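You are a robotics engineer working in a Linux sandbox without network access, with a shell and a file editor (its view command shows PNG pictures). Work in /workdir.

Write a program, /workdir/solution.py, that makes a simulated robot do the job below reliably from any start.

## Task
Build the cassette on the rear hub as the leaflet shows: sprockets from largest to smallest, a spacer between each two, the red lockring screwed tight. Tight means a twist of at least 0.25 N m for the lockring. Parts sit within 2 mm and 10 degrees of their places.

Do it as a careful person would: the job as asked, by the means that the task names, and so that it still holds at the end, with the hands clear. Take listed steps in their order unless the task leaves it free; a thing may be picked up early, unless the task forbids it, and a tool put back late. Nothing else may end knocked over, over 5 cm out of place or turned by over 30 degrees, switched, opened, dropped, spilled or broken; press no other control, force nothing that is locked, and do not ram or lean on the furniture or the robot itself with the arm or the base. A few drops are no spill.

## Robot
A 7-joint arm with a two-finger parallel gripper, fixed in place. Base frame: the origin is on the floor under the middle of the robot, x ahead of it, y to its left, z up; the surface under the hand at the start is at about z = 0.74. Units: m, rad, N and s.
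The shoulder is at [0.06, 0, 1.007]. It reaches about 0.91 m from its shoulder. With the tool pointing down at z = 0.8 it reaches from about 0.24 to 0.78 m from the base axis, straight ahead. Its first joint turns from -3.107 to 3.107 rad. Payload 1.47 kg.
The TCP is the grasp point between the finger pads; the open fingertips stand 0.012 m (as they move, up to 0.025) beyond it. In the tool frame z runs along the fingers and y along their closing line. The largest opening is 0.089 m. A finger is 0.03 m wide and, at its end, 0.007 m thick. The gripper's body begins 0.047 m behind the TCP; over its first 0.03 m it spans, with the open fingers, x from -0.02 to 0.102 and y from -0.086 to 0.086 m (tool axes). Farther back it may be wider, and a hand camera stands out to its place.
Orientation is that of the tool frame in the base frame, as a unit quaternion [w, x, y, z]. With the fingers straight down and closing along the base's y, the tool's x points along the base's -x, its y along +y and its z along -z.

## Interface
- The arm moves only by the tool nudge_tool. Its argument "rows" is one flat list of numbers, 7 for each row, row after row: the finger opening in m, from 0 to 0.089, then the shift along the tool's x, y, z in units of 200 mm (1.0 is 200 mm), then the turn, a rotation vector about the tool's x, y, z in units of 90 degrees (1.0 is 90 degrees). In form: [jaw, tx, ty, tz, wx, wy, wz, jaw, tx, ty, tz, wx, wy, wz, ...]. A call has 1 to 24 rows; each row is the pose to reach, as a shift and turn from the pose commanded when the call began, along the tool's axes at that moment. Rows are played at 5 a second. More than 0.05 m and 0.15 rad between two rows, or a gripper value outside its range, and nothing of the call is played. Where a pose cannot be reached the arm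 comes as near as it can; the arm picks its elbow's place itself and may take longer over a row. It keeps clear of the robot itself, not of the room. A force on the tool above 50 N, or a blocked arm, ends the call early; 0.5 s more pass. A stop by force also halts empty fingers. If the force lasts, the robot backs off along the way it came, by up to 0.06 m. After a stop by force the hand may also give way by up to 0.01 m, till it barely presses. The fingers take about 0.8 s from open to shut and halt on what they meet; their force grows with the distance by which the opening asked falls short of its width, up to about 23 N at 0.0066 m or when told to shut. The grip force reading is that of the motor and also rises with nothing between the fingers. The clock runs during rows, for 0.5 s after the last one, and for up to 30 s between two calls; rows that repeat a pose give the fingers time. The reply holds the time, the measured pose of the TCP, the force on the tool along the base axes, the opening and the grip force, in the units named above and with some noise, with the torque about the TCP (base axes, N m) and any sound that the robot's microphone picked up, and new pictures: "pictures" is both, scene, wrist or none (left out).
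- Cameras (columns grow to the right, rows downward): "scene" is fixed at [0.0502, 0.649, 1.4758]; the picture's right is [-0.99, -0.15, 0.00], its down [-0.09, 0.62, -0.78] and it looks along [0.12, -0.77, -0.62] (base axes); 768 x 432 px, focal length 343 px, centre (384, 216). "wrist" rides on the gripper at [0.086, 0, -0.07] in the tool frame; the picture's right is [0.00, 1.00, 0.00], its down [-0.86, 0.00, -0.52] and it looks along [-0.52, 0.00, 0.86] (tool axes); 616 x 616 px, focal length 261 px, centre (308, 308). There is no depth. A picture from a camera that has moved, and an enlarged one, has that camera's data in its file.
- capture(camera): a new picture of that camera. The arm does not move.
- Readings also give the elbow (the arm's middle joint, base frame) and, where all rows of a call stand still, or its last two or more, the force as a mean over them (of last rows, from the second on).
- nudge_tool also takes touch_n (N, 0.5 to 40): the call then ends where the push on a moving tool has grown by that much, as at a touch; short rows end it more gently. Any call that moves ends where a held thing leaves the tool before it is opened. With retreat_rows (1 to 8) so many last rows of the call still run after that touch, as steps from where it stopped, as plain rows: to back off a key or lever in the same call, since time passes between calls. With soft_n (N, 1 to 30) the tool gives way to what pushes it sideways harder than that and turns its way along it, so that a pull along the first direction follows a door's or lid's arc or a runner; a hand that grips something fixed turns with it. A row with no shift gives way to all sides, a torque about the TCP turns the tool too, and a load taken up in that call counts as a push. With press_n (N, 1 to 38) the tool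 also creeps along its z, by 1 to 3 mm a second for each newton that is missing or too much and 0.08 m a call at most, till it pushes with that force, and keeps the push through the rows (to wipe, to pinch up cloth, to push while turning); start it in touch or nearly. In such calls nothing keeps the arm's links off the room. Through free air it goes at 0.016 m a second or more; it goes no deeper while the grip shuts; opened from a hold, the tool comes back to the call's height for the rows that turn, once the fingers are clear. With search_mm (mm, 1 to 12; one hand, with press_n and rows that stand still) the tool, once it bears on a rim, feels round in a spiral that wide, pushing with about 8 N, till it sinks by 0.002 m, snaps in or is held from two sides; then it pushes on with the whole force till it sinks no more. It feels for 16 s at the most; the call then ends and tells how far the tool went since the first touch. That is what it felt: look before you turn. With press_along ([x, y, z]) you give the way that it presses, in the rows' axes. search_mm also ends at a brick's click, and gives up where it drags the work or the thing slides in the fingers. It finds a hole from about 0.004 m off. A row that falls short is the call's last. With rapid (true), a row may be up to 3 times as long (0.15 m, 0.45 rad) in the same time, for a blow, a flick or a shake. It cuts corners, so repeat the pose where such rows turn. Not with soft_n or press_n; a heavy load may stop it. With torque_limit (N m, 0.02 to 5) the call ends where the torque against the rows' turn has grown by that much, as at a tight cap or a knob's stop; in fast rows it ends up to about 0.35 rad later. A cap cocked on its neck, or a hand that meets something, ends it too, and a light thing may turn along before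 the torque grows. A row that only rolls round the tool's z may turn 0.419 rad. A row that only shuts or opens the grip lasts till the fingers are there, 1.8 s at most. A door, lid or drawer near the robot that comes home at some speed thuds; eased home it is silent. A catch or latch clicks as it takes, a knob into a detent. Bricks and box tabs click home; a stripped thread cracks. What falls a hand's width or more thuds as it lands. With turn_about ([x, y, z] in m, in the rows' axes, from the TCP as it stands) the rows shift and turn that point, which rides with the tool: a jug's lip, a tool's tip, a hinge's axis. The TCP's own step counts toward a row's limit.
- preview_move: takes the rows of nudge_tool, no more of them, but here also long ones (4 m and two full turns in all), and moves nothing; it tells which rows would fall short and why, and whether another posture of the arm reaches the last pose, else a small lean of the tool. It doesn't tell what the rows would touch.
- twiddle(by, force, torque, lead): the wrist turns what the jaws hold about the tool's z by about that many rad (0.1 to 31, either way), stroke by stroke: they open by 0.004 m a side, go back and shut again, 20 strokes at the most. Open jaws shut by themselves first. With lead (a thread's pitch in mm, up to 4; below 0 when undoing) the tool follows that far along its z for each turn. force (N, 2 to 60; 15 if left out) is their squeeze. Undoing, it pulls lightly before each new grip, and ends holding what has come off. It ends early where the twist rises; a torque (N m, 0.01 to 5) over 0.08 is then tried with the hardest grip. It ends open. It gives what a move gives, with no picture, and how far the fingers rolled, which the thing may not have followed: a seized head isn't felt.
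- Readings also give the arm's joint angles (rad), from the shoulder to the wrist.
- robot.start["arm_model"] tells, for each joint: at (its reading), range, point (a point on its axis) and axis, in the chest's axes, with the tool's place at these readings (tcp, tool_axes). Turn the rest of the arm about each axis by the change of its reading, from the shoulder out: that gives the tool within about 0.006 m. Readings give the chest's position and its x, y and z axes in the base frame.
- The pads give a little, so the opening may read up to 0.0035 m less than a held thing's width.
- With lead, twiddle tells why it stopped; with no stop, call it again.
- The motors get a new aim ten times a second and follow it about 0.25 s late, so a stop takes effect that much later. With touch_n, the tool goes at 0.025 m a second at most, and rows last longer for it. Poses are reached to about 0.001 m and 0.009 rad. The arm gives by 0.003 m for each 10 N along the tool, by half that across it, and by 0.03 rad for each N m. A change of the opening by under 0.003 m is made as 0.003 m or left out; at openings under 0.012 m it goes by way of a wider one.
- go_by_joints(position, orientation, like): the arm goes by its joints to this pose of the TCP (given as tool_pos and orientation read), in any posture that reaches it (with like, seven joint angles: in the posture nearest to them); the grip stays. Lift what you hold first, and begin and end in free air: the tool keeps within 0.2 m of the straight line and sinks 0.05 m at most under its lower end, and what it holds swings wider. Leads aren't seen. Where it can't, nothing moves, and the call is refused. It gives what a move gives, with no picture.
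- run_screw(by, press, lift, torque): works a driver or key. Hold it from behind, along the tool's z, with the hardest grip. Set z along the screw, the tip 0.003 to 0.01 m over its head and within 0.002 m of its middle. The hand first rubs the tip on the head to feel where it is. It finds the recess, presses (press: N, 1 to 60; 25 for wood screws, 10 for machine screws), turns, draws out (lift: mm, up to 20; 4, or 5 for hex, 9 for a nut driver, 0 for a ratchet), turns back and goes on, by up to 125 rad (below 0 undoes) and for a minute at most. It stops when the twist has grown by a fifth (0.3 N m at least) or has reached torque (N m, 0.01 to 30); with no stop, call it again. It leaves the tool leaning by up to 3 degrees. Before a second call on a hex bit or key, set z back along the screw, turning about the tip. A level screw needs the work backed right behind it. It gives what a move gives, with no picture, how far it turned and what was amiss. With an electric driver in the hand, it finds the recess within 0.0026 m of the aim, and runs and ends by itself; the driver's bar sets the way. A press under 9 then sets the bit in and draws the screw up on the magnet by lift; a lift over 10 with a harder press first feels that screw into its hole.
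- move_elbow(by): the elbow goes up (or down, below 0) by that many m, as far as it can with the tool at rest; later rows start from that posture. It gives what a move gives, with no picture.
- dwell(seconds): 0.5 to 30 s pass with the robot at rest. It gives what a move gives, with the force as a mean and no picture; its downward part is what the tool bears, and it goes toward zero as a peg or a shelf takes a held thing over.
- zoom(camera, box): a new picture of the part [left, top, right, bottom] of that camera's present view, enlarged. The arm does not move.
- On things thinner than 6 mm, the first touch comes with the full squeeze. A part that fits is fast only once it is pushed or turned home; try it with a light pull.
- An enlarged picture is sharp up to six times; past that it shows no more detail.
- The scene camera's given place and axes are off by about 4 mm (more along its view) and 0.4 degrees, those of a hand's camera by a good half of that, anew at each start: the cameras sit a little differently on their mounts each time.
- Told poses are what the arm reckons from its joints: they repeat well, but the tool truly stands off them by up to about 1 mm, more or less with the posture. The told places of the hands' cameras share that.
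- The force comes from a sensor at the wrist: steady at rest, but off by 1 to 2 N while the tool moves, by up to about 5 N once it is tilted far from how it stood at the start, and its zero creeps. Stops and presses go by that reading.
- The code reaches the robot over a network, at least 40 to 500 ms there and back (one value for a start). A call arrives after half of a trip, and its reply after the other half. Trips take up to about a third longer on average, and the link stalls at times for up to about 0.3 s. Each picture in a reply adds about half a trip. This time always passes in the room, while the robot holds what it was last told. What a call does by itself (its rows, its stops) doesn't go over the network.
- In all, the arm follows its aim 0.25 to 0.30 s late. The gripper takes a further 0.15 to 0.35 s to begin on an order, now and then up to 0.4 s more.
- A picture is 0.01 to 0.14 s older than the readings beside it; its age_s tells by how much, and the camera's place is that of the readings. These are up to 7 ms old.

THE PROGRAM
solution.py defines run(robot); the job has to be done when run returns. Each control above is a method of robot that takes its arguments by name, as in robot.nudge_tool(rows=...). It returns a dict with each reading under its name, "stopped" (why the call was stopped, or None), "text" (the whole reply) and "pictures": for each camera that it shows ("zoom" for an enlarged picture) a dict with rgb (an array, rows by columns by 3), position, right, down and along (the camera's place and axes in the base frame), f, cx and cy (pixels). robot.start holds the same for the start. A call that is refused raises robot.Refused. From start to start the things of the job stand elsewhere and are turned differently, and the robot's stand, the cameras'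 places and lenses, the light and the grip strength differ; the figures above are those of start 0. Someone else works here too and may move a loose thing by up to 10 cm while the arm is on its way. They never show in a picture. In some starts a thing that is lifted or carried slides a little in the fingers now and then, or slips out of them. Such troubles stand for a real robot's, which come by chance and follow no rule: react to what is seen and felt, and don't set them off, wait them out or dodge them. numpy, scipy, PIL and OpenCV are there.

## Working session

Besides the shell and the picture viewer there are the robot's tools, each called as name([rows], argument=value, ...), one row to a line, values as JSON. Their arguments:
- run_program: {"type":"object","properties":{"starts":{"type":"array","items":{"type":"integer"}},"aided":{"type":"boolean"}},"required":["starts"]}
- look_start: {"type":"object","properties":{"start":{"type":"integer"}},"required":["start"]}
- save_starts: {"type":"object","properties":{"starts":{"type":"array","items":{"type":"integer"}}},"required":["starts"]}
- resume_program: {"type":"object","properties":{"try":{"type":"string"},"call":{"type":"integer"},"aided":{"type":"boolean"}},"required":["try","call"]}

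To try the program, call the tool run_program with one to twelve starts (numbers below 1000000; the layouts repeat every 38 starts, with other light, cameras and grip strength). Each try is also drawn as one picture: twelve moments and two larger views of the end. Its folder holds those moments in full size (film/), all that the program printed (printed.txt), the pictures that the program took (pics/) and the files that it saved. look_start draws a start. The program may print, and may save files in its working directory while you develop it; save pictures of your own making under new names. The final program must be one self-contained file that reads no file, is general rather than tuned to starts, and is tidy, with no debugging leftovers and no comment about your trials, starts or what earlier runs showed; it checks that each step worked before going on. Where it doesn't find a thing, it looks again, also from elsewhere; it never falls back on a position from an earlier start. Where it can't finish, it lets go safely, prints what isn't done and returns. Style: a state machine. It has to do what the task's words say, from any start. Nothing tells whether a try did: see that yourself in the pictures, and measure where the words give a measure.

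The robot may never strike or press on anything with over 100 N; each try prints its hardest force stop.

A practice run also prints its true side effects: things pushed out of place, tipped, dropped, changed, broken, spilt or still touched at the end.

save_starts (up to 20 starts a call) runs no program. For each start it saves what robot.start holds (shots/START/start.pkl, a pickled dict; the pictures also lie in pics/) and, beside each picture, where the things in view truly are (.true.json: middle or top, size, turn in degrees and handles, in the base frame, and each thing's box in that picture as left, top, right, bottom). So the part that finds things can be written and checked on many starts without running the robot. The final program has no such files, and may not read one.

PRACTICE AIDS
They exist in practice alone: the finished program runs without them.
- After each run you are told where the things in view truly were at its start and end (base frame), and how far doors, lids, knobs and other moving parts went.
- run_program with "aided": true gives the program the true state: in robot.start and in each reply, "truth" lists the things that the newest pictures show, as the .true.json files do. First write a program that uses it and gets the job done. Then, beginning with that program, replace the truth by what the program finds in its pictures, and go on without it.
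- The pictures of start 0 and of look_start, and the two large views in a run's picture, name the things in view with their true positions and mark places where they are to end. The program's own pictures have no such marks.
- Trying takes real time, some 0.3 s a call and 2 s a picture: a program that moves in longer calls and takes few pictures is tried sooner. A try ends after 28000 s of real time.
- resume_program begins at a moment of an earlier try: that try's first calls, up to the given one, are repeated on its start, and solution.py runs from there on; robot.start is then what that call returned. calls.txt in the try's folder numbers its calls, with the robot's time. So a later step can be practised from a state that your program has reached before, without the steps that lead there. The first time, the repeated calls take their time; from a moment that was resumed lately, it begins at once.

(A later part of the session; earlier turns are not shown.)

```bash
cd /workdir && cat src/e_job.py
```

```text
# ---------------------------------------------------------------- the job

PINCH_RADIUS = 0.0195       # the fingertips reach this near to a standing sprocket's middle
FINGER_BULK = 0.0123        # thickness of the finger that lies under a level sprocket
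PAD_HALF = 0.015            # half the width of a finger
OVERREACH = 0.002           # the fingertips reach this far under a part that is held by its edges
DOME_TOP = 0.0438           # over the flange: fingertips at this height clear the hub beside its axle
CLEAR_Z = TABLE_Z + 0.135   # fingertips at this height clear the rack's sprockets
CARRY_Z = 1.03              # height of the TCP at which a hanging sprocket clears the hub
NARROW_JAW = 0.024
CLEARLY = 0.23              # share of a part's outline that has to show
TIGHT = 0.25
SETBACKS = 12               # failed steps that one part may cost


class Cassette:
    """The state machine. Each state is a method that returns the next one, or raises Trouble."""

    def __init__(self, robot):
        self.robot, self.arm = robot, Arm(robot)
        self.done = 0           # parts that are in place
        self.top = SEAT         # their height over the flange
        self.bias = 0.0         # by how much the fingertips feel it too high
        self.setbacks = 0
        self.hub = None
        self.rack_seen = False
        self.on_hub = False     # whether the present part may be lying on the hub
        self.last_seen = self.arm.position
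        self.seat = None        # a free place on the rails, and the pose that took a ring from it
        self.loose = None       # the place and zone where the present part was found astray
        self.tried = []         # axes of the tool in grips that did not take the present part

    @property
    def part(self):
        return STACK[self.done]

    def next_part(self):
        if self.done == len(STACK):
            return None
        if self.hub is None:
            return self.survey
        if self.on_hub:
            return self.press_home
        log("== part", self.part); checkpoint(self)  #dev
        if self.loose:
            return self.search
        if self.part not in TEETH:
            return self.find_ring
        return self.find_sprocket if self.rack_seen else self.view_rack

    # ------------------------------------------------------------ looking over the bench

    def begin(self):
        ahead = np.array([0.45, 0.0, TABLE_Z])
        trays = find_trays(View(self.robot.start["pictures"]["scene"]), ahead, 0.9)
        self.bench = np.mean([middle for middle, _ in trays] or [ahead], 0)
        return self.survey

    def survey(self):
        """Finds the rack, the board with its rings and the hub's foot, each time from another place."""
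        arm, out = self.arm, self.arm.outward(self.bench)
        back, left = ((0.08, 0.0), (0.14, 0.15), (0.14, -0.1), (0.02, 0.06))[self.setbacks % 4]
        arm.set_jaw(NARROW_JAW)
        arm.eye_to(at_height(self.bench - back * out + left * np.cross(UP, out), 1.22), out, 27 * DEG)
        view = arm.look()
        trays = []
        for middle, yaw in find_trays(view, self.bench, 0.55):
            close = arm.zoom(middle, 0.32)
            trays.append((middle, yaw, {part: find_rings(close, part, middle, 0.14, 0.001)
                                        for part in (SPACER, LOCKRING)}))
        trays.sort(key=lambda tray: sum(map(len, tray[2].values())))
        self.feet = find_red_feet(view, self.bench, 0.4)
        self.bench = np.mean([tray[0] for tray in trays] + self.feet[:1] or [self.bench], 0)
        if len(trays) < 2 or not self.feet or not any(trays[1][2].values()):
            raise Trouble("the hub, the rack and the board are not all in sight")
        (self.rack, self.rack_yaw, _), (self.board, self.rails, self.rings) = trays
        log("survey", self.board, self.rack, len(self.rings[SPACER]), len(self.rings[LOCKRING]))  #dev
        return self.measure_hub

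    def measure_hub(self):
        """Finds the hub's axis and splines, and the error of the camera's mount, from the spoke holes."""
        arm = self.arm
        guess = at_height(self.feet.pop(0), FLANGE_Z)
        out = arm.outward(guess)
        left = np.cross(UP, out)
        arm.eye_to(at_height(guess, EYE_Z + 0.03), out, 12 * DEG)
        view = arm.zoom(guess, 0.13)
        holes = find_holes(view, guess, 0.035)
        if holes is None and self.feet:
            return self.measure_hub
        if holes is None:
            raise Trouble("the hub is not in sight")
        guess, sightings = holes[0], [(view, holes[1])]
        for shift, side, lean in ((-0.07 * out - 0.03 * left, -left, 0), (-0.06 * left, out - left, 15),
                                  (-0.07 * out, out, 20), (0.06 * left, out + left, 15),
                                  (-0.07 * out + 0.03 * left, left, 0)):
            arm.eye_to(at_height(guess + shift, EYE_Z), side, lean * DEG)
            view = arm.zoom(guess + UP * 0.01, 0.085)
            holes = find_holes(view, guess, 0.008)
            if holes:
                sightings.append((view, holes[1]))
        hub, hole, mount, error = solve_hub(sightings, guess)
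        if len(sightings) < 4 or error > 0.0003:
            raise Trouble("the hub is not seen clearly")
        self.hub, arm.mount = hub, mount
        self.spline = max((hole, hole + SPLINE_PITCH / 2), key=lambda phase: sum(
            spline_evidence(view, hub, phase) for view, _ in sightings))
        self.approach = bearing(out) + 50 * DEG
        self.hub_tool = axes(-UP, heading(self.approach - np.pi / 2))
        log("hub", self.hub, self.spline / DEG, arm.mount, error, len(sightings))  #dev
        return self.next_part

    # ------------------------------------------------------------ finding a part

    def slot(self, part):
        """The middle of a sprocket that stands in its slot."""
        right, back = SLOTS[part]
        place = self.rack + right * heading(self.rack_yaw) + back * heading(self.rack_yaw + np.pi / 2)
        return at_height(place, SLOT_Z + rim_radius(part))

    def view_rack(self):
        arm, out = self.arm, self.arm.outward(self.rack)
        arm.jaw = NARROW_JAW
        arm.eye_to(at_height(self.rack, EYE_Z + 0.08), out, 21 * DEG)
        for middle, yaw in find_trays(arm.look(), self.rack, 0.28):
            if np.linalg.norm(middle - self.rack) < 0.14:
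                self.rack, self.rack_yaw = middle, yaw
        self.rack_yaw += 0.0 if heading(self.rack_yaw + np.pi / 2) @ out > 0 else np.pi
        self.rack_seen = True
        log("rack", self.rack, self.rack_yaw)  #dev
        return self.find_sprocket

    def find_sprocket(self):
        arm, slot, yaw = self.arm, self.slot(self.part), self.rack_yaw
        arm.eye_to(at_height(slot - 0.15 * heading(yaw + np.pi / 2), EYE_Z), -heading(yaw))
        view = arm.zoom(slot, 2 * rim_radius(self.part) + 0.04)
        finder = Finder([view], self.part, slot, (SLOT_Z - 0.0006, SLOT_Z + 0.0006))
        middle, frame, clearness = finder.standing(slot, yaw)
        log("sprocket", middle, middle - slot, np.arcsin(frame[2, 2]) / DEG, clearness)  #dev
        if clearness < CLEARLY:
            self.rack_seen = False
            return self.search
        self.found = middle, frame
        return self.pick_standing

    def find_ring(self):
        arm, rings = self.arm, self.rings[self.part]
        if not rings:
            return self.search
        guess = rings.pop(int(np.argmax(np.linalg.norm(rings - self.hub, axis=1))))
        arm.eye_to(at_height(guess, EYE_Z), self.along_rails())
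        seen = find_rings(arm.zoom(guess, 0.1), self.part, guess, 0.04, 0.00025)
        log("ring", seen, guess)  #dev
        if not seen:
            return self.search
        self.found = seen[0], np.eye(3)
        return self.pick_lying

    def along_rails(self):
        """The direction of the board's rails, to the right as the robot sees them."""
        way = heading(self.rails)
        return way if np.cross(UP, way) @ self.arm.outward(self.board) > 0 else -way

    def look_over(self, place, size):
        """Enlarged views of a place: from the near side, and from the left and the right above it."""
        arm, out, views = self.arm, self.arm.outward(place), []
        left = np.cross(UP, out)
        back = min(0.24, (place - arm.linkage.shoulder) @ out - 0.3)
        for shift, z, side, lean in ((-back * out, EYE_Z, out, 30),
                                     (0.1 * left - 0.03 * out, EYE_Z + 0.04, out + left, 6),
                                     (-0.1 * left - 0.03 * out, EYE_Z + 0.04, out - left, 6)):
            with suppress(OutOfReach):
                arm.eye_to(at_height(place + shift, z), side, lean * DEG)
                views.append(arm.zoom(place, size))
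        return views

    def glimpses(self):
        """Places, with their zones, where the part seems to be: round the trays and the hub, then nearer by."""
        if self.loose:
            yield self.loose
        places = sorted((at_height(place, TRAY_TOP) for place in (self.rack, self.hub, self.board)),
                        key=lambda place: np.linalg.norm(place - self.last_seen))
        for place in places + [place - 0.2 * self.arm.outward(place) for place in places]:
            views = self.look_over(place, 0.42)
            zones = [((TABLE_Z - 0.001, TRAY_TOP + 0.002), 1.0)]
            if self.part not in TEETH and np.linalg.norm((place - self.hub)[:2]) < 0.01:
                zones.insert(0, ((self.hub[2] + SEAT, self.hub[2] + self.top + 0.001), rim_radius(TEETH[0])))
            for zone in zones if views else []:
                middle, _, clearness = self.fit(views, place, zone)
                log("!glimpse", self.part, middle, clearness); keep_all(views, "wide", self, place, zone)  #dev
                if clearness > CLEARLY / 2:
                    yield middle, zone

    def search(self):
        """Looks for a part that is not where it was."""
        self.arm.set_jaw(NARROW_JAW)
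        truth_of(self)  #dev
        for place, zone in self.glimpses():
            if self.look_closely(place, zone):
                self.loose = self.found[0], zone
                steep = np.arccos(abs(self.found[1][2, 2])) > (35 if self.setbacks % 2 else 55) * DEG
                return self.pick_standing if steep and self.part in TEETH else self.pick_lying
        self.loose, self.on_hub = None, True
        raise Trouble("it is not in sight")

    def fit(self, views, place, zone):
        """The part's best pose in a zone: between two floors, and so near to the hub's axis."""
        def allowed(middles):
            apart = np.linalg.norm((middles - self.hub)[:, :2], axis=1)
            return (apart > 0.025) & (apart < zone[1])

        return Finder(views, self.part, place, zone[0]).anywhere(allowed)

    def look_closely(self, place, zone):
        """Fits the part to close views of a place. Tells whether it is there."""
        views = self.look_over(place, 2 * rim_radius(self.part) + 0.06)
        if len(views) < 2:
            return False
        middle, frame, clearness = self.fit(views, place, zone)
        log("!close", self.part, middle, np.arccos(abs(frame[2, 2])) / DEG, clearness); keep_all(views, "close", self, place, zone)  #dev
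        frame = frame * [1, np.sign(frame[2, 2]), np.sign(frame[2, 2])]
        underside = middle[2] - thickness(self.part) / 2
        on_rails = self.part not in TEETH and frame[2, 2] > np.cos(7 * DEG) and abs(underside - RAIL_Z) < 0.0045
        if on_rails or underside < TABLE_Z + 0.0017:
            middle = at_height(middle, (RAIL_Z if on_rails else TABLE_Z) + thickness(self.part) / 2)
            frame = axes(UP, frame[:, 0])
        self.found = middle, frame
        return clearness > (CLEARLY if self.part in TEETH else 1.45 * CLEARLY)

    # ------------------------------------------------------------ taking a part

    def room(self, poses, opening):
        """How far the hand stays from the table, the hub and the other sprockets on its way through poses."""
        hand, poses = hand_points(opening), [(poses[0][0] + UP * 0.075, poses[0][1])] + poses
        points = np.concatenate([position + hand @ tool.T for (start, _), (end, tool) in zip(poses, poses[1:])
                                 for position in np.linspace(end, start, 2 + int(np.linalg.norm(end - start) / 0.03))])
        stack = (rim_radius(TEETH[0]), self.top / 2) if self.done else (0.03, SEAT)
        obstacles = [(self.hub - UP * 0.05, UP, 0.032, 0.05), (self.hub + UP * self.top / 2, UP, *stack),
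                     (self.hub, UP, SPLINE_RADIUS, AXLE_TOP), (at_height(self.hub, TABLE_Z), UP, 2.0, 0.004)]
        obstacles += [(self.slot(part), heading(self.rack_yaw + np.pi / 2), rim_radius(part), 0.002)
                      for part in STACK[self.done + 1:] if part in TEETH]
        return min(clearance(points, *obstacle) for obstacle in obstacles)

    def choose_grip(self, grips, opening):
        """From (cost, poses, notes), the cheapest in reach with room for the hand, or else the roomiest.
        Grips like those that have failed cost more."""
        def cost(grip):
            apart = [min(np.linalg.norm(turn_of(grip[1][0][1].T @ (tool * [flip, flip, 1]))) for flip in (1, -1))
                     for tool in self.tried]
            return grip[0] + sum(max(0.0, 1.0 - angle) for angle in apart)

        best = 0.0, None, None
        for _, poses, notes in sorted(grips, key=cost):
            room = self.room(poses, opening)
            if room > best[0] and all(self.arm.reaches(*pose) for pose in poses):
                best = room, poses, notes
                if room > 0.006:
                    break
        if best[1] is None:
            raise Trouble("the hand cannot get at it")
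        log("grip", best[1][0][1][:, 2], bearing(best[1][0][1][:, 0]) / DEG, best[0])  #dev
        self.tried.append(best[1][0][1])
        return best[1:]

    def descend(self, position, tool, opening):
        """Brings the open fingers from above to this pose."""
        arm = self.arm
        arm.jaw = opening
        arm.hover(position, tool)
        near = at_height(position, max(position[2], CLEAR_Z + 0.025))
        if self.setbacks == 0:
            arm.go(near, arm.leaned(near, tool))
        self.creep(position, tool)

    def creep(self, position, tool):
        if not self.arm.move(position, tool, 0.005, touch_n=3.0):
            raise Trouble("the hand met something")

    def hold(self, width, point, frame):
        """Shuts the fingers, and notes where this point and frame of the part are in the hand."""
        arm = self.arm
        arm.grasp(width)
        self.taken = point, arm.aim, arm.aim_axes
        self.grip = arm.aim_axes.T @ (point - arm.aim), arm.aim_axes.T @ frame

    def face_grips(self):
        """Ways to pinch a standing sprocket. Where it leans, the finger behind it sets it upright first;
        the hand then starts with only a share of that lean taken off."""
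< truncated lines 289-361 >
... - tool[:, 2] * 0.11, tool), (pinch - down * 0.012, tool),
                         (pinch, tool)], None

    def pick_lying(self):
        arm, part = self.arm, self.part
        width = rim_radius(part) - 0.0165 if part in TEETH else 2 * RING_OUTER
        opening = width + (0.008 if part in TEETH else 0.01)
        (away, ready, (pinch, tool)), _ = self.choose_grip(self.rim_grips(width), opening)
        self.descend(*away, opening)
        self.creep(*ready)
        shallow = arm.feel(pinch, 2.5, 0.001)
        if shallow:
            swing = fingertip(width) - fingertip(opening)
            log("!floor", np.linalg.norm(pinch - arm.aim) + swing - OVERREACH)  #dev
            if np.linalg.norm(pinch - arm.aim) + swing - OVERREACH > thickness(part) + 0.0012:
                raise Trouble("the fingers met something")
            arm.move(arm.aim + unit(pinch - ready[0]) * (0.0015 if part in TEETH else 0.001 - swing))
        self.hold(width, *self.found)
        log("held", arm.width, width)  #dev
        arm.go(ready[0], step=0.004)
        arm.go(away[0], step=0.02)
        self.loose, self.tried = None, []
        arm.rise(TRAVEL_Z)
        middle = self.found[0]
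        if part == SPACER and not shallow and abs(middle[2] - SPACER_THICK / 2 - RAIL_Z) < 0.001:
            self.seat = self.taken
        elif part == SPACER and self.seat and np.linalg.norm(self.seat[0] - middle) > 0.02:
            self.taken = self.seat
            return self.put_back
        return self.carry_flat

    # ------------------------------------------------------------ putting it on the hub

    def over_hub(self, height, frame=None):
        """The pose of the tool that holds the part on the hub's axis, this high over the flange."""
        tool = (self.frame if frame is None else frame) @ self.grip[1].T
        return self.hub + UP * height - tool @ self.grip[0], tool

    def line_up(self, liking):
        """Of the part's nine ways onto the splines, takes the one in reach whose tool is liked best."""
        def worth(frame):
            position, tool = self.over_hub(AXLE_LEVEL, frame)
            return self.arm.reaches(position, tool), liking(tool)

        self.frame = max((turn(UP * (self.spline + SPLINE_PITCH * (k + 0.5))) for k in range(9)), key=worth)
        self.on_hub = True

    def held_point(self):
        return self.arm.position + self.arm.axes @ self.grip[0] - self.hub

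    def shift_grip(self, shift):
        """Notes that the held part lies off by this much from where it was thought to be."""
        self.grip = self.grip[0] + self.arm.aim_axes.T @ shift, self.grip[1]

    def lower_to(self, height, push):
        """Lowers the held part along the hub until it touches, and tells how high it is then."""
        self.arm.feel(self.over_hub(height)[0], push)
        log("lowered", self.held_point()[2], height)  #dev
        return self.held_point()[2]

    def centre_on_axle(self, level, angles):
        """Touches the axle with the held part's bore in three directions and corrects the grip.
        Tells whether the touches gave a clear answer."""
        arm, play = self.arm, bore_radius(self.part) - AXLE_RADIUS
        arm.go(*self.over_hub(level), step=0.005)
        for _ in range(3):
            touches = []
            for angle in angles:
                felt = arm.feel(arm.aim + 0.026 * heading(angle), 1.5, 0.0012)
                touches.append(self.held_point()[:2])
                arm.go(*self.over_hub(level), step=0.005)
                if not felt:
                    log("!axle not felt")  #dev
                    return False
            fit = least_squares(lambda v: np.r_[np.linalg.norm(touches - v[:2], axis=1) - v[2],
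                                                0.5 * (v[2] - play)], [0.0, 0.0, play], x_scale=0.001)
            log("felt", np.round(-arm.aim_axes.T @ np.r_[fit.x[:2], 0.0] * 1000, 1), fit.x[2], abs(fit.fun).max())  #dev
            if abs(fit.fun).max() < 0.001:
                self.shift_grip(-np.r_[fit.x[:2], 0.0])
                arm.go(*self.over_hub(level), step=0.005)
                if np.linalg.norm(fit.x[:2]) < 0.005 and abs(fit.fun).max() < 0.0006:
                    return True
        return False

    def carry_edgewise(self):
        """Turns a pinched sprocket level and lowers its bore round the axle."""
        arm = self.arm
        self.line_up(lambda tool: tool[:, 2] @ heading(self.approach))
        arm.travel(*self.over_hub(CARRY_Z - self.hub[2]))
        for slide in ([0, 0, 0], [0, 0, 0.013], [0.012, 0, -0.006], [-0.024, 0, 0]):
            self.shift_grip(arm.aim_axes @ slide)
            arm.go(*self.over_hub(AXLE_TOP + 0.008))
            if self.lower_to(AXLE_LEVEL, 2.0) < AXLE_LEVEL + 0.0015:
                return self.fit_edgewise
            log("on the axle")  #dev
            arm.go(*self.over_hub(AXLE_TOP + 0.008))
        raise Trouble("its bore does not find the axle")

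    def fit_edgewise(self):
        """Lowers a pinched sprocket as far as the finger under it allows, and lets it slide on."""
        arm = self.arm
        release = max(0.026, self.top - SPACER_THICK + FINGER_BULK + SPROCKET_THICK)
        angles = bearing(-arm.aim_axes[:, 2]) + np.array([-80, 0, 80]) * DEG
        for _ in range(3):
            if not self.centre_on_axle(AXLE_LEVEL, angles):
                raise Trouble("the axle is not felt in its bore")
            if self.lower_to(release, 4.0) < max(THREAD_TOP - 0.001, release + 0.001):
                break
        arm.jaw, arm.holding = 0.010, None
        arm.move(arm.aim + UP * 0.003, rest=True)
        arm.go(arm.aim - arm.aim_axes[:, 2] * 0.05, step=0.008)
        arm.go(at_height(arm.aim, 1.0))
        return self.press_home

    def carry_flat(self):
        """Brings a part that is held by its edges over the hub and lowers it round the axle."""
        arm, out = self.arm, self.arm.outward(self.hub)
        self.line_up(lambda tool: tool[:, 0] @ heading(self.approach) + 3 * tool[:, 2] @ out)
        arm.hover(*self.over_hub(AXLE_LEVEL))
        arm.go(*self.over_hub(AXLE_TOP + 0.012))
        level = DOME_TOP + OVERREACH + thickness(self.part) / 2
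        if self.lower_to(level, 2.0) > level + 0.003 and self.part not in TEETH:
            raise Trouble("its bore does not find the axle")
        return self.fit_flat

    def fit_flat(self):
        arm, level = self.arm, (self.arm.aim + self.arm.aim_axes @ self.grip[0] - self.hub)[2]
        ring, angles = self.part not in TEETH, self.approach + np.array([0, 120, 240]) * DEG
        for _ in range(2):
            centred = ring and self.centre_on_axle(level, angles)
            if ring and not centred and self.setbacks < 3:
                raise Trouble("it has shifted in the fingers")
            if self.lower_to(self.top, 2.5) < THREAD_TOP - 0.0015 or not centred:
                break
        arm.set_jaw(arm.width + (0.012 if ring else 0.005))
        arm.rise(self.hub[2] + AXLE_TOP + 0.032)
        return self.press_home

    # ------------------------------------------------------------ working it home

    def feel_top(self, swing=0.0, firm=False):
        """Sets both fingertips on the stack, beside the splines, and tells its height.
        A firm touch also twists a sprocket, so that it drops into the splines."""
        arm, tool = self.arm, turn(UP * swing) @ self.hub_tool
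        arm.jaw = 0.046 if self.part in TEETH else 0.038
        tips = self.hub + UP * (fingertip(arm.jaw) + self.bias)
        if np.linalg.norm((arm.aim - self.hub)[:2]) > 0.01 or arm.aim_axes[:, 0] @ tool[:, 0] < -0.5:
            arm.rise(TRAVEL_Z)
            arm.hover(self.hub, tool)
        arm.go(tips + UP * (AXLE_TOP + 0.007), tool)
        arm.feel(tips + UP * (self.top - 0.005), 4.5 if firm else 3.0, 0.0012)
        if firm and self.part in TEETH:
            self.rub_in(tips)
            arm.press(7.0, 1.25 * SPLINE_PITCH)
        top = arm.position[2] - tips[2]
        arm.rise(tips[2] + AXLE_TOP + 0.007)
        return top

    def rub_in(self, tips):
        """Slides a sprocket that lies off-centre on the hub's top in a growing spiral, until it sinks."""
        arm = self.arm
        for turns in np.arange(1, 169).reshape(-1, 12) / 24:
            if arm.position[2] - tips[2] < THREAD_TOP - 0.001:
                break
            arm.rub([tips + 0.0013 * share * heading(2 * np.pi * share) for share in turns], 6.0)
            log("rubbed", turns[-1], arm.position - tips)  #dev
        if np.linalg.norm((arm.aim - tips)[:2]) > 0.001:
            arm.rub([tips], 3.0)

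    def push_inwards(self):
        """Pushes a part that lies askew on the hub's top towards the middle, from four sides."""
        arm, radius = self.arm, rim_radius(self.part)
        below = self.top + self.bias - (SPACER_THICK if self.part in TEETH else 0.0)
        middle = self.hub + UP * max(below + 0.0012, THREAD_TOP - 0.35 * radius)
        arm.jaw = 0.0
        arm.rise(TRAVEL_Z - 0.02)
        for swing, side in product((0, np.pi / 2), (1, -1)):
            x, y, _ = (turn(UP * swing) @ self.hub_tool).T
            beside, tool = arm.hand_down(middle + side * y * (radius + 0.023), x, 0.0, UP * fingertip(0.0))
            above = at_height(beside, TRAVEL_Z - 0.02)
            arm.go(above, arm.leaned(above, tool))
            if arm.move(beside, tool, 0.004, touch_n=2.0):
                arm.feel(beside - side * y * 0.018, 3.0, 0.0015)
                log("pushed", (arm.position - middle) @ y * side - radius)  #dev
                arm.go(beside)
            arm.rise(TRAVEL_Z - 0.02)

    def press_home(self):
        """Presses the part down, and works it in until the stack has the height that it should.
        After any mishap a spacer has to be felt all round, since it might lie beside the splines."""
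        home = self.top + thickness(self.part)
        low, high = home - 0.0018, home + (0.001 if self.done else 0.0016)
        if self.part == LOCKRING:
            high = THREAD_TOP + LOCKRING_THICK - 0.001
        tops = [home]
        for count in range(9):
            tops.append(self.feel_top(count % 3 * 60 * DEG, firm=tops[-1] > high))
            log("pressed", tops[-1] - home, tops[-1])  #dev
            needed = 3 if self.part == SPACER and (self.setbacks or min(tops) < low) else 1
            if count + 1 >= needed and all(low < top < high for top in tops[-needed:]):
                self.bias += 0.0 if self.done else tops[-1] - home
                return self.screw_lockring if self.part == LOCKRING else self.part_done
            snap(self.arm, self.hub + UP * 0.03, "not home")  #dev
            if sum(top < low for top in tops) > 1:
                self.on_hub = False
                self.arm.rise(TRAVEL_Z)
                return self.search
            if tops[-1] > THREAD_TOP + thickness(self.part) - 0.001 and (count % 2 or self.part not in TEETH):
                self.push_inwards()
        self.setbacks += 2
        raise Trouble("it does not go home")

    def part_done(self):
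        self.arm.rise(TRAVEL_Z)
        self.top += thickness(self.part)
        self.done, self.setbacks, self.on_hub, self.tried = self.done + 1, 0, False, []
        return self.next_part

    # ------------------------------------------------------------ the lockring

    def take_lockring(self):
        """Sets the open fingers round the lockring, just over the smallest sprocket."""
        arm = self.arm
        arm.jaw = 2 * RING_OUTER + 0.016
        arm.rise(TRAVEL_Z)
        arm.hover(self.hub, self.hub_tool)
        place = self.hub + UP * (self.top + self.bias + 0.0045 + fingertip(2 * RING_OUTER))
        arm.go(place + UP * 0.02)
        if arm.feel(place, 4.0, 0.004):
            raise Trouble("the fingers met something")

    def screw_lockring(self):
        arm = self.arm
        for _ in range(3):
            self.take_lockring()
            arm.read(self.robot.twiddle(by=14, force=20, torque=0.35, lead=1.0))
            log("twiddle", arm.reply["stopped"], arm.reply["fingers rolled"], arm.position - self.hub)  #dev
            arm.resync(0, 0)
            if arm.reply["stopped"]:
                break
        return self.prove_lockring

    def prove_lockring(self):
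        """Turns the lockring on until the fingers ride over its flats; reads the twist and the height."""
        arm = self.arm
        self.take_lockring()
        zero, twists = arm.rest()[1][2], []
        arm.set_jaw(0.0)
        for _ in range(20):
            arm.move(arm.aim, arm.aim_axes @ turn(UP * 0.035), rest=True)
            twists.append(arm.torque[2] - zero)
        log("twists", np.round(twists, 2), arm.reply["grip_force"])  #dev
        arm.set_jaw(2 * RING_OUTER + 0.01)
        arm.rise(self.hub[2] + AXLE_TOP + 0.032)
        if sorted(twists)[-2] < TIGHT + 0.03:
            raise Trouble("it is not tight")
        top = self.feel_top()
        log("lockring top", top - self.top)  #dev
        if top > self.top + LOCKRING_THICK + 0.0018:
            return self.loosen_lockring
        return self.part_done

    def loosen_lockring(self):
        """Undoes a lockring that has gone tight before it is down."""
        self.take_lockring()
        self.arm.read(self.robot.twiddle(by=-8, force=20, torque=0.8, lead=-1.0))
        self.arm.resync(0, 0)
        raise Trouble("it went on askew")

    # ------------------------------------------------------------ when a step fails

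    def after(self, trouble):
        """The state that follows a failed step."""
        print(f"{name_of(self.part)}: {trouble}")
        self.setbacks, self.last_seen = self.setbacks + 1, self.arm.position
        if self.setbacks > SETBACKS + 3:
            return None
        return self.put_back if self.arm.holding else self.back_off

    def put_back(self):
        """Sets the held part down where it was taken, or a spacer on a free place, to take it anew."""
        arm, (place, pinch, tool) = self.arm, self.taken
        arm.rise(CARRY_Z if self.part in TEETH else TRAVEL_Z)
        above = at_height(pinch, arm.aim[2])
        arm.travel(above, arm.leaned(above, tool))
        self.on_hub = False
        if arm.move(pinch + UP * 0.03, tool, 0.005, touch_n=3.0):
            arm.feel(pinch, 3.0 if self.part in TEETH else 6.0, 0.002)
        self.rings.get(self.part, []).append(place)
        return self.back_off

    def back_off(self):
        """Lets go and takes the hand clear."""
        arm = self.arm
        arm.set_jaw(min(arm.width + 0.01, 0.089))
        if arm.aim[2] < TRAVEL_Z - 0.02:
            arm.go(arm.aim - arm.aim_axes[:, 2] * 0.05, step=0.01)
        arm.rise(TRAVEL_Z + 0.025)
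        self.rack_seen = False
        return self.next_part if self.setbacks <= SETBACKS else None

    def report(self):
        missing = ", ".join(map(name_of, STACK[self.done:]))
        print(f"Not done: {missing}." if missing else "The cassette is built and its lockring is tight.")
```

```bash
cd /workdir && sed -n 285,365p src/e_job.py
```

```text
    def face_grips(self):
        """Ways to pinch a standing sprocket. Where it leans, the finger behind it sets it upright first;
        the hand then starts with only a share of that lean taken off."""
        (middle, frame), radius = self.found, rim_radius(self.part)
        facing = -np.sign(frame[:, 2] @ self.arm.outward(middle))
        for side, slant, share in product((1, -1), np.arange(-30, 31, 3) * DEG, (0.3, 0.65, 1.0)):
            turned = frame * [1, side * facing, side * facing]
            face = turned[:, 2]
            up = unit(UP - face * face[2])
            right, foot = np.cross(up, face), middle - up * radius
            lean = np.arcsin(face[2]) * (abs(face[2]) > np.sin(8 * DEG))
            tool = turn(face * slant) @ axes(-up, -right)
            poses = []
            for left in (1.0, 0.67, 0.33, 0.0) if lean else (0.0,):
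                hand = turn(right * lean * (1 - left + share * left)) @ tool
                slope = np.tan(lean * share * left)
                bite = min(radius - PINCH_RADIUS, (NARROW_JAW - 0.006) / (abs(slope) + 1e-6))
                rim = foot + turn(right * lean * (1 - left)) @ (up - tool[:, 2]) * radius
                aside = np.sign(tool[:, 1] @ face) * bite * slope / 2
                poses.append((rim + hand @ [0, aside, bite - fingertip(SPROCKET_THICK)], hand))
                if len(poses) == 1:
                    poses.insert(0, (poses[0][0] - hand[:, 2] * (bite + 0.009), hand))
            upright = foot + turn(right * lean) @ up * radius, turn(right * lean) @ turned
            yield abs(slant) + 0.3 * (1 - side) + 0.4 * share * abs(lean), poses, upright

    def pick_standing(self):
        arm = self.arm
        poses, (middle, frame) = self.choose_grip(self.face_grips(), NARROW_JAW)
        self.descend(*poses[0], NARROW_JAW)
        for position, tool in poses[1:]:
            if not arm.move(position, tool, 0.003, touch_n=3.0):
                log("!met", np.linalg.norm(arm.aim - poses[-1][0]), np.linalg.norm(arm.aim - position))  #dev
                if position is not poses[1][0]:
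                    break
        bite = rim_radius(self.part) - PINCH_RADIUS - np.linalg.norm(arm.aim - poses[-1][0])
        if bite < 0.006:
            raise Trouble("the fingers met something")
        self.hold(SPROCKET_THICK, middle, frame)
        self.loose, self.tried = None, []
        arm.go(arm.aim + unit(UP - frame[:, 2] * frame[2, 2]) * 0.025, step=0.005)
        arm.rise(CARRY_Z)
        return self.carry_edgewise

    def over_trays(self, points):
        """Whether any of these points lies over the rack or the board."""
        return any((abs((points - middle) @ turn(UP * yaw))[:, :2] < np.array(TRAY_SIZE) / 2 + 0.004).all(1).any()
                   for middle, yaw in ((self.rack, self.rack_yaw), (self.board, self.rails)))

    def rim_grips(self, width):
        """Ways to take a lying part by its edges: a ring across, with the fingertips beside the rails
        if it lies on them; a sprocket between its bore and a tooth, with the corners of the pads."""
        (middle, frame), part = self.found, self.part
        down, on_rails = -frame[:, 2], middle[2] > RAIL_Z and frame[2, 2] > np.cos(7 * DEG)
        underside = middle + down * thickness(part) / 2
        if part in TEETH:
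            ways = [(-0.3 * way[2], way) for way in (frame @ heading(2 * np.pi * k / part) for k in range(part))]
            leans, sides, outward = (-45, -35, -25, 25, 35, 45), (1, -1), rim_radius(part) - width / 2
        else:
            ways = [(0.01 * abs(swing) + 0.22 * on_rails * (abs(np.sin(swing)) > 0.2) + 2 * abs(way[2]), way)
                    for swing in np.r_[-8, 8, -180:180:15] * DEG
                    for way in [axes(down, turn(UP * swing) @ self.along_rails())[:, 1]]]
            leans, sides, outward = range(-36, 37, 6), (1,), 0.0
        for (cost, way), lean, side in product(ways, np.array(leans) * DEG, sides):
            tool = np.column_stack([np.cross(way, down) * side, way * side, down]) @ turn([0, lean, 0])
            if part in TEETH:
                shift = np.sign(lean) * PAD_HALF
            else:
                shift = np.clip(np.sin(lean) * (0.025 if on_rails else 0.06), -0.0125, 0.0125)
                cost += 0.5 * abs(lean)
            tips = underside + way * outward + down * (OVERREACH - (PAD_HALF - abs(shift)) * abs(np.sin(lean)))
            pinch = tips + tool @ [shift, 0, -fingertip(width)]
            cost += np.arccos(-tool[2, 2].clip(-1)) - 0.1 * tool[:, 2] @ self.arm.outward(middle)
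            if underside[2] < TABLE_Z + 0.003:
                corners = product((-PAD_HALF, PAD_HALF), (-width / 2 - 0.015, width / 2 + 0.015), (0.0, 0.022))
                cost += self.over_trays(pinch + np.array(list(corners)) @ tool.T)
            yield cost, [(pinch - down * 0.012 - tool[:, 2] * 0.11, tool), (pinch - down * 0.012, tool),
                         (pinch, tool)], None

    def pick_lying(self):
        arm, part = self.arm, self.part
```

```bash
cd /workdir && cat src/a_head.py src/d_arm.py src/z_run.py
```

```text
"""Builds a bicycle cassette on an upright rear hub.

Sprockets are pinched by their faces out of the rack, turned level (number up)
and lowered onto the splines by feel. Spacers and the lockring are taken by
their rims from above. Each part is pressed home and its height is checked
before the next one is fetched. Units: m, rad, N.
"""
from contextlib import suppress
from itertools import product

import cv2
import numpy as np
from scipy.ndimage import map_coordinates
from scipy.optimize import least_squares
from scipy.spatial.transform import Rotation

UP = np.array([0.0, 0.0, 1.0])
DEG = np.pi / 180
TABLE_Z = 0.74
TRAVEL_Z = 0.975            # height of the TCP at which the fingers clear everything
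EYE_Z = 1.05                # height of the hand camera for close looks

# The hub; heights are counted from the top of its upper flange.
FLANGE_Z = TABLE_Z + 0.112
HOLE_COUNT, HOLE_CIRCLE = 18, 0.025
SPLINE_PITCH, SPLINE_RADIUS, SPLINE_HALF = 40 * DEG, 0.0173, 6.7 * DEG
SEAT, SPLINE_TOP, THREAD_TOP, AXLE_TOP = 0.006, 0.0353, 0.041, 0.053
AXLE_RADIUS, AXLE_LEVEL = 0.005, 0.049

# The parts. A sprocket goes by its number of teeth.
TEETH = (28, 24, 21, 18, 16, 14)
SPACER, LOCKRING = "spacer", "lockring"
STACK = (28, SPACER, 24, SPACER, 21, SPACER, 18, SPACER, 16, SPACER, 14, LOCKRING)
SPROCKET_THICK, SPACER_THICK, LOCKRING_THICK = 0.0018, 0.0036, 0.009
RING_OUTER, CHAIN_PITCH = 0.021, 0.0127
TOOTH_SHARES = np.array([0.075, 0.18, 0.30, 0.40, 0.5])          # of a pitch, from a tooth's middle
TOOTH_RISES = np.array([2.8, 0.0, -2.6, -3.7, -4.0]) / 1000      # over the pitch circle
BORE_ANGLES = np.array([-10, 0, 10, 10.3, 20, 29.7]) * DEG       # the bore's corners over one spline
BORE_RADII = np.repeat([0.0166, 0.0177], 3)

# The trays. A sprocket's slot lies so far to the right of and behind the rack's middle.
TRAY_SIZE, TRAY_TOP = (0.25, 0.14), TABLE_Z + 0.024
SLOTS = {28: (0.0625, 0.049), 24: (-0.0625, 0.049), 21: (-0.0625, 0.0),
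         18: (0.0625, 0.0), 16: (0.0625, -0.049), 14: (-0.0625, -0.049)}
SLOT_Z, RAIL_Z = TABLE_Z + 0.007, TABLE_Z + 0.017


# ---------------------------------------------------------------- geometry

def unit(v):
    v = np.asarray(v, float)
    return v / np.linalg.norm(v)


def heading(angle):
    return np.array([np.cos(angle), np.sin(angle), 0.0])


def bearing(v):
    return float(np.arctan2(v[1], v[0]))


def turn(rotvec):
    return cv2.Rodrigues(np.asarray(rotvec, float))[0]


def turn_of(matrix):
    return Rotation.from_matrix(matrix).as_rotvec()


def axes(z, x):
    """The frame with this z axis whose x axis is nearest to x."""
    z = unit(z)
    x = unit(x - z * (z @ x))
    return np.column_stack([x, np.cross(z, x), z])


def at_height(point, z):
    return np.array([point[0], point[1], z])


def wrap(angle, period=2 * np.pi):
    return (angle + period / 2) % period - period / 2


def pitch_radius(teeth):
    return CHAIN_PITCH / (2 * np.sin(np.pi / teeth))


def rim_radius(part):
    return pitch_radius(part) + TOOTH_RISES[0] if part in TEETH else RING_OUTER


def bore_radius(part):
    return {SPACER: 0.0177, LOCKRING: 0.0165}.get(part, 0.0169)


def thickness(part):
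    return {SPACER: SPACER_THICK, LOCKRING: LOCKRING_THICK}.get(part, SPROCKET_THICK)


def name_of(part):
    return f"{part}-tooth sprocket" if part in TEETH else part


def fingertip(opening):
    """How far the fingertips stand beyond the TCP; they swing on 55 mm links."""
    return np.sqrt(0.055 ** 2 - (opening / 2 - 0.009) ** 2) - 0.030


class Trouble(Exception):
    """A step did not work out."""


class OutOfReach(Trouble):
    """The arm has no good posture for a pose."""


# ---------------------------------------------------------------- the arm

CAMERA_AT = np.array([0.086, 0.0, -0.07])
CAMERA_AXES = np.column_stack([[0, 1, 0], unit([-0.855, 0, -0.519]), unit([-0.519, 0, 0.855])])


class Linkage:
    """The arm's kinematics, kept to postures with the elbow on top."""

    def __init__(self, start):
        model = start["arm_model"]
        origin, chest = np.array(start["chest position"]), np.array(start["chest axes"]).T
        self.readings = np.array(model["at"])
        self.limits = np.array(model["range"])
        self.points = origin + np.array(model["point"]) @ chest.T
        self.directions = np.array([unit(chest @ a) for a in model["axis"]])
        self.tcp = origin + chest @ model["tcp"]
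        self.tool = chest @ np.array(model["tool_axes"]).T
        self.shoulder = self.points[0]

    def forward(self, joints):
        rotation, shift, points, directions = np.eye(3), np.zeros(3), [], []
        for point, direction, angle in zip(self.points, self.directions, joints - self.readings):
            points.append(rotation @ point + shift)
            directions.append(rotation @ direction)
            step = turn(direction * angle)
            shift = shift + rotation @ (point - step @ point)
            rotation = rotation @ step
        return rotation @ self.tcp + shift, rotation @ self.tool, np.array(points), np.array(directions)

    def posture(self, position, tool):
        """Joint angles for this pose, well inside their limits, or None."""
        wrist = position - 0.25 * tool[:, 2] - self.shoulder
        swing = tool[:, 2] @ np.cross(UP, unit(at_height(wrist, 0)))
        joints = np.array([bearing(wrist), 0.5, 0.0, 1.5, 2.0 * swing, 1.2, 0.0])
        joints[6] = turn_of(self.forward(joints)[1].T @ tool)[2]
        free = np.array([1, 1, 0, 1, 1, 1, 1])
        for _ in range(40):
            tcp, frame, points, directions = self.forward(joints)
            error = np.r_[position - tcp, 0.3 * turn_of(tool @ frame.T)]
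            if np.linalg.norm(error) < 2e-4:
                joints[6] = wrap(joints[6])
                inside = np.minimum(joints - self.limits[:, 0], self.limits[:, 1] - joints).min()
                return joints if inside > 0.25 and joints[3] > 0.62 and joints[5] > 0.3 else None
            jacobian = np.vstack([np.cross(directions, tcp - points).T, 0.3 * directions.T]) * free
            step = jacobian.T @ np.linalg.solve(jacobian @ jacobian.T + 1e-4 * np.eye(6), error)
            joints = joints + step * min(1.0, 0.4 / abs(step).max())
        return None


def hand_points(opening):
    """Points that fill the fingers' roots, their links, the camera and the hand's body, in tool axes."""
    boxes = ((-0.015, 0.015, opening / 2 + 0.012, -0.02, 0.0), (-0.02, 0.02, opening / 2 + 0.038, -0.07, -0.025),
             (0.04, 0.105, 0.045, -0.1, -0.05), (-0.042, 0.042, 0.052, -0.17, -0.08))
    return np.concatenate([np.mgrid[left:right:5j, -half:half:11j, back:front:6j].reshape(3, -1).T
                           for left, right, half, back, front in boxes])


def clearance(points, middle, axis, radius, half_length):
    """The least distance between these points and a cylinder."""
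    along = (points - middle) @ axis
    across = np.linalg.norm(points - middle - along[:, None] * axis, axis=1)
    return np.hypot((across - radius).clip(0), (abs(along) - half_length).clip(0)).min()


class Arm:
    """Moves and readings in the base frame. aim and aim_axes are the commanded pose."""

    def __init__(self, robot):
        self.robot = robot
        self.linkage = Linkage(robot.start)
        self.mount = np.zeros(6)
        self.holding = None
        self.read(robot.start)
        self.jaw = min(self.width, 0.089)
        self.aim, self.aim_axes = self.position, self.axes

    def read(self, reply):
        w, x, y, z = reply["orientation"]
        self.position = np.array(reply["tool_pos"])
        self.axes = Rotation.from_quat([x, y, z, w]).as_matrix()
        self.force = np.array(reply.get("mean force", reply["wrist_force"]))
        self.torque = np.array(reply["wrist_torque"])
        self.width = reply["gripper_width"]
        self.joints = np.array(reply["joint angles"])
        self.reply = reply
        if self.holding and (self.width < 0.4 * self.holding or "left the tool" in str(reply["stopped"])):
            self.holding = None
            self.aim, self.aim_axes = self.position, self.axes
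            raise Trouble("it slipped out of the fingers")

    def outward(self, point):
        return unit(at_height(point - self.linkage.shoulder, 0))

    def move(self, position, tool=None, step=0.04, turn_step=0.12, rest=False, **options):
        """Goes along a straight line. Tells whether the tool got to its end."""
        tool = self.aim_axes if tool is None else tool
        while True:
            start, frame = self.aim, self.aim_axes
            shift, twist = frame.T @ (position - start), turn_of(frame.T @ tool)
            count = max(1, int(np.ceil(max(np.linalg.norm(shift) / step,
                                           np.linalg.norm(twist) / turn_step))))
            shares = np.arange(1, min(count, 22) + 1) / count
            shares = np.r_[shares, [1.0, 1.0]] if rest and count <= 22 else shares
            rows = [float(v) for s in shares
                    for v in (self.jaw, *(s * shift / 0.2), *(s * twist / (np.pi / 2)))]
            self.read(self.robot.nudge_tool(rows=rows, **options))
            self.aim = start + frame @ shift * shares[-1]
            self.aim_axes = frame @ turn(twist * shares[-1])
            if self.reply["stopped"] or self.astray(0.008, 0.06):
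                way = np.r_[shift, 0.05 * twist]
                gone = np.r_[frame.T @ (self.position - start), 0.05 * turn_of(frame.T @ self.axes)]
                share = np.clip(gone @ way / (way @ way + 1e-12), 0, 1)
                self.aim, self.aim_axes = start + frame @ shift * share, frame @ turn(twist * share)
                self.resync(0.004, 0.03)
                return False
            if count <= 22:
                return True

    def astray(self, distance, angle):
        return (np.linalg.norm(self.position - self.aim) > distance
                or np.linalg.norm(turn_of(self.axes.T @ self.aim_axes)) > angle)

    def resync(self, distance=0.0008, angle=0.012):
        """Takes the measured pose for the commanded one if the two have drifted apart."""
        if self.astray(distance, angle):
            self.aim, self.aim_axes = self.position, self.axes

    def go(self, position, tool=None, step=0.04):
        """A straight move through free air that has to get there."""
        if not self.move(position, tool, step, rest=True):
            raise Trouble("the arm was stopped on its way")
        self.resync()

    def feel(self, position, push=2.0, step=0.001):
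        """A slow straight move that ends at a touch. Tells whether there was one."""
        return not self.move(position, step=step, touch_n=push)

    def press(self, force, twist=0.0):
        """Pushes along the tool with that force, and turns about its axis meanwhile."""
        if twist:
            self.move(self.aim, self.aim_axes @ turn(UP * twist), turn_step=0.04, press_n=force)
        self.read(self.robot.nudge_tool(rows=[self.jaw, 0, 0, 0, 0, 0, 0] * 6, press_n=force))
        self.aim = self.position

    def rub(self, points, force):
        """Passes under or over these points, pushing down with that force."""
        shifts = [self.aim_axes.T @ at_height(point - self.aim, 0) / 0.2 for point in points]
        rows = [float(v) for shift in shifts for v in (self.jaw, *shift, 0, 0, 0)]
        self.read(self.robot.nudge_tool(rows=rows, press_n=force))
        self.aim = at_height(points[-1], self.position[2])

    def rest(self):
        """The steady force and torque on the tool."""
        self.read(self.robot.dwell(seconds=0.6))
        return self.force, self.torque

    def set_jaw(self, opening):
        self.jaw, self.holding = opening, None
        self.move(self.aim, rest=True)

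    def grasp(self, width):
        """Shuts the fingers on a part of that width."""
        self.set_jaw(0.0)
        if not max(0.4 * width, width - 0.006) < self.width < min(1.7 * width, width + 0.003):
            raise Trouble("the fingers did not close on it")
        self.holding = width

    def reaches(self, position, tool):
        return self.linkage.posture(position, tool) is not None

    def leaned(self, position, tool):
        """The tool's axes, leaned back towards the shoulder as far as this position needs it."""
        across = np.cross(self.outward(position), UP)
        tools = (turn(across * angle) @ tool for angle in np.arange(0, 45, 3) * DEG)
        return next((leaned for leaned in tools if self.reaches(position, leaned)), tool)

    def rise(self, z):
        """Straight up to that height."""
        above = at_height(self.aim, z)
        if z > self.aim[2]:
            self.go(above, self.leaned(above, self.aim_axes), step=0.025)

    def hover(self, position, tool):
        """Goes to the travelling height above this pose."""
        above = at_height(position, TRAVEL_Z)
        self.travel(above, self.leaned(above, tool))

    def travel(self, position, tool):
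        """Goes through free air into the standard posture for this pose.
        While the robot finds no way there, the arm goes a part of it by a straight move."""
        joints = self.linkage.posture(position, tool)
        x, y, z, w = Rotation.from_matrix(tool).as_quat()
        for parts in range(0 if joints is None else 6, 1, -1):
            try:
                self.read(self.robot.go_by_joints(position=position.tolist(), like=joints.tolist(),
                                                  orientation=[float(v) for v in (w, x, y, z)]))
            except self.robot.Refused:
                point, frame = self.linkage.forward(self.joints + (joints - self.joints) / parts)[:2]
                self.move(at_height(point, max(point[2], min(position[2], self.position[2]) - 0.01)), frame)
                continue
            self.aim, self.aim_axes = position, tool
            if self.reply["stopped"] or np.linalg.norm(self.position - position) > 0.008:
                self.aim, self.aim_axes = self.position, self.axes
                raise Trouble("the arm was stopped on its way")
            return
        self.go(position, tool)

    def hand_down(self, point, side, lean=0.0, offset=np.zeros(3)):
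        """The pose with the fingers down, the camera towards side and the tool's point offset
        at point. The hand leans back towards the shoulder by lean, or more if reach needs it."""
        across = np.cross(self.outward(point), UP)
        for angle in np.arange(lean, 50 * DEG, 3 * DEG):
            tool = turn(across * angle) @ axes(-UP, side)
            position = point - tool @ offset
            if self.reaches(position, tool):
                return position, tool
        raise OutOfReach("a place is out of reach")

    def eye_to(self, eye, side, lean=0.0):
        position, tool = self.hand_down(eye, side, lean, CAMERA_AT)
        self.travel(position + UP * max(0.0, TRAVEL_Z - 0.02 - position[2]), tool)

    def look(self):
        return View(self.robot.capture(camera="wrist")["pictures"]["wrist"], self.mount)

    def zoom(self, point, size):
        """An enlarged picture of the square of that size around the point."""
        camera = self.robot.start["pictures"]["wrist"]
        width, focal = camera["rgb"].shape[1], camera["f"]
        local = CAMERA_AXES.T @ (self.axes.T @ (point - self.position) - CAMERA_AT)
        stretch = np.linalg.norm(local) / local[2]
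        half = np.clip(focal * stretch * size / local[2] / 2, width / 12, width / 2)
        middle = np.clip(width / 2 + focal * local[:2] / local[2], half, width - half)
        box = np.r_[middle - half, middle + half].tolist()
        return View(self.robot.zoom(camera="wrist", box=box)["pictures"]["zoom"], self.mount)


def run(robot):
    job = Cassette(robot)
    state = job.begin
    while state:
        try:
            state = state()
        except (Trouble, robot.Refused) as trouble:
            log("TROUBLE", state.__name__, trouble, job.arm.position, job.arm.reply["t"])  #dev
            state = job.after(trouble)
    job.report()
```

```bash
cd /workdir && cat src/dev.py src/dev_hooks.py src/dev_inject.py rep.py
```

```text
import pickle
np.set_printoptions(precision=4,suppress=True,linewidth=170)
SHOTS=[]; LOG=open('log.txt','w'); CALLS=[0]; SNAP=True
def log(*a): print('[%d]'%CALLS[0],*[round(float(x),4) if isinstance(x,float) else x for x in a],file=LOG,flush=True)
def keep(v,tag,**kw):
    SHOTS.append(dict(tag=tag,pic=dict(v.picture),**kw)); return v
TRUE=[]; NAMES={28:'twenty-e',24:'twenty-f',21:'twenty-o',18:'eighteen',16:'sixteen',14:'fourteen',SPACER:'sprocket spacer',LOCKRING:'lockring'}
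def truth_of(job):
    TRUE.clear()
    if 'truth' not in job.robot.start: return
    job.robot.capture(camera='scene')
    log('!true',loose(job))
def loose(job):
    T={tuple(np.round(t['centre'],3)):t for t in TRUE if t['name'].startswith(NAMES[job.part])}.values()
    return [(t['centre'],t['tilt']) for t in T if not any(np.linalg.norm(np.array(t['centre'])-r)<.006 for r in job.rings.get(job.part,[])) and not (job.part==SPACER and np.linalg.norm((np.array(t['centre'])-job.hub)[:2])<.003)]
def keep_all(views,tag,job,place,floors): SHOTS.append(dict(tag=tag+'set',call=CALLS[0],n=len(views),part=job.part,place=place,floors=floors,hub=job.hub,mount=job.arm.mount,true=loose(job),done=job.done,top=job.top,rings={k:list(v) for k,v in job.rings.items()},rack=(job.rack,job.rack_yaw),board=(job.board,job.rails)))
def snap(arm,point,tag):
    if SNAP: keep(arm.zoom(point,0.14),tag); log('snap',tag)
class Spy:
    """dev"""
    def __init__(s,r): s.r=r; s.start=r.start; s.Refused=r.Refused; s.f=open('trace.txt','w')
    def __getattr__(s,n):
        def call(**kw):
            CALLS[0]+=1
            try: r=getattr(s.r,n)(**kw)
            except Exception as e: print(CALLS[0],n,'REFUSED',e,file=s.f,flush=True); raise
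            TRUE.extend(r.get('truth',[]) if r.get('pictures') else [])
            rows=kw.get('rows'); o={k:v for k,v in kw.items() if k not in('rows','like','orientation','position','box')}
            print(CALLS[0],n,o,(len(rows)//7,np.round(np.array(rows[-7:])*[1e3,200,200,200,90,90,90],1).tolist()) if rows else '','->',r.get('t'),r.get('tool_pos'),'F',r.get('mean force',r.get('wrist_force')),'T',r.get('wrist_torque'),'w',r.get('gripper_width'),'J',r.get('joint angles') if n=='go_by_joints' else '',r.get('stopped') or '',r.get('sound') or r.get('sounds') or r.get('heard') or '',file=s.f,flush=True)
            for k,p in r.get('pictures',{}).items(): SHOTS.append(dict(tag=n,call=CALLS[0],pic=dict(p)))
            return r
        return call
def truth(robot,name=''):
    r=robot.capture(camera='wrist'); T=r.get('truth',[])
    return [(t['name'][:12],t['centre'],t['yaw'],t['tilt']) for t in T if name in t['name']]
STATES={}
def checkpoint(job):
    import copy
    st={k:copy.deepcopy(v) for k,v in job.__dict__.items() if k not in('robot','arm')}; st['mount']=job.arm.mount; st['start']=job.robot.start
    STATES[CALLS[0]]=st; pickle.dump(STATES,open('states.pkl','wb'))
def restore(robot,path,call=None):
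    st=pickle.load(open(path,'rb')); st=st if call is None else st[max(k for k in st if k<=call)]
    start=st.pop('start'); start.update({k:v for k,v in robot.start.items() if k not in('pictures',)}); robot.start=start
    J=Cassette(robot); J.arm.mount=st.pop('mount'); J.__dict__.update(st); return J
_run=run
def run(robot):
    import traceback
    try: _run(Spy(robot))
    except Exception as e: log('EXC',[(f.name,f.lineno) for f in traceback.extract_tb(e.__traceback__)][2:],repr(e)); print('EXC',repr(e))
    finally: pickle.dump(SHOTS,open('shots.pkl','wb'))

# injected drops
RNG=np.random.default_rng(); PLAN={}; RATE=(0.6,0.45); LAST=12
def _drop(arm):
    arm.set_jaw(min(arm.width+.012,.089)); arm.set_jaw(0.0); log('!DROP',PLAN['u'],arm.position); PLAN['u']=None
    raise Trouble('it slipped out of the fingers (test)')
_hold=Cassette.hold
def hold(self,*a):
    _hold(self,*a); first=PLAN.get('done')!=self.done; PLAN['done']=self.done
    PLAN['u']=RNG.uniform(.05,2.15) if first and RNG.random()<RATE[self.part not in TEETH] else None
Cassette.hold=hold
_rise=Arm.rise
def rise(self,z):
    u=PLAN.get('u')
    if self.holding and u is not None and u<=1: _rise(self,self.aim[2]+u*(z-self.aim[2])); _drop(self)
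    _rise(self,z)
Arm.rise=rise
_travel=Arm.travel
def travel(self,p,t):
    u=PLAN.get('u')
    if self.holding and u is not None:
        j=self.linkage.posture(p,t)
        if u<2 and j is not None: p,t=self.linkage.forward(self.joints+(u-1)*(j-self.joints))[:2]
        _travel(self,p,t); _drop(self)
    _travel(self,p,t)
Arm.travel=travel
_after=Cassette.after
def after(self,trouble):
    nxt=_after(self,trouble)
    if (self.setbacks>=5 or 'not in sight' in str(trouble)) and not self.arm.holding:
        truth_of(self); log('!SKIP',self.part); self.back_off(); self.done+=1; self.setbacks=0; self.on_hub=False; self.loose=None; self.tried=[]
        return self.next_part if 'home' not in str(trouble) else None
    return nxt
Cassette.after=after
import sys,glob,re
for d in sorted(glob.glob(f'runs/{sys.argv[1]}_start*'),key=lambda d:int(d.split('start')[1])):
    L=open(d+'/log.txt').read().replace('\n ',' ').splitlines(); out=[]
    for l in L:
        m=re.match(r'\[(\d+)\] (.*)',l)
        if not m: continue
        n,t=m.groups(); num=[float(x) for x in re.findall(r'-?\d+\.\d*(?:e-?\d+)?',t)]
        if t.startswith('== part'): out.append('|'+t[8:].replace('spacer','s').replace('lockring','L'))
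        elif t.startswith('felt') and (max(abs(x) for x in num[:3])>2 or num[4]>.0006): out.append('slid(%.0f,%.0f,%.0f)'%tuple(num[:3]))
        elif t.startswith('lowered') and 'None' not in t and num[0]>.033 and num[0]>num[1]+.006: out.append('low%.1f'%(num[0]*1e3))
        elif t.startswith('pressed') and abs(num[0])>.0007: out.append('gap%.1f'%(num[0]*1e3))
        elif t.startswith('pinched') and num[-1]<.075: out.append('clr%.0f'%(num[-1]*1e3))
        elif t.startswith('twists'): out.append('tw%.2f/%.0fN'%(max(num[:-1]),num[-1]))
        elif t.startswith('twiddle'): out.append('twid(%s %.0f)'%(t[8:30].split()[0:4] if 'None' not in t else '',num[-4]))
        elif t.startswith(('TROUBLE','EXC','!','on the','lockring top')): out.append(f'[{n}]'+re.sub(r'\s+',' ',t)[:int(sys.argv[2]) if len(sys.argv)>2 else 110])
    print(d.split('/')[1],' '.join(out))
```

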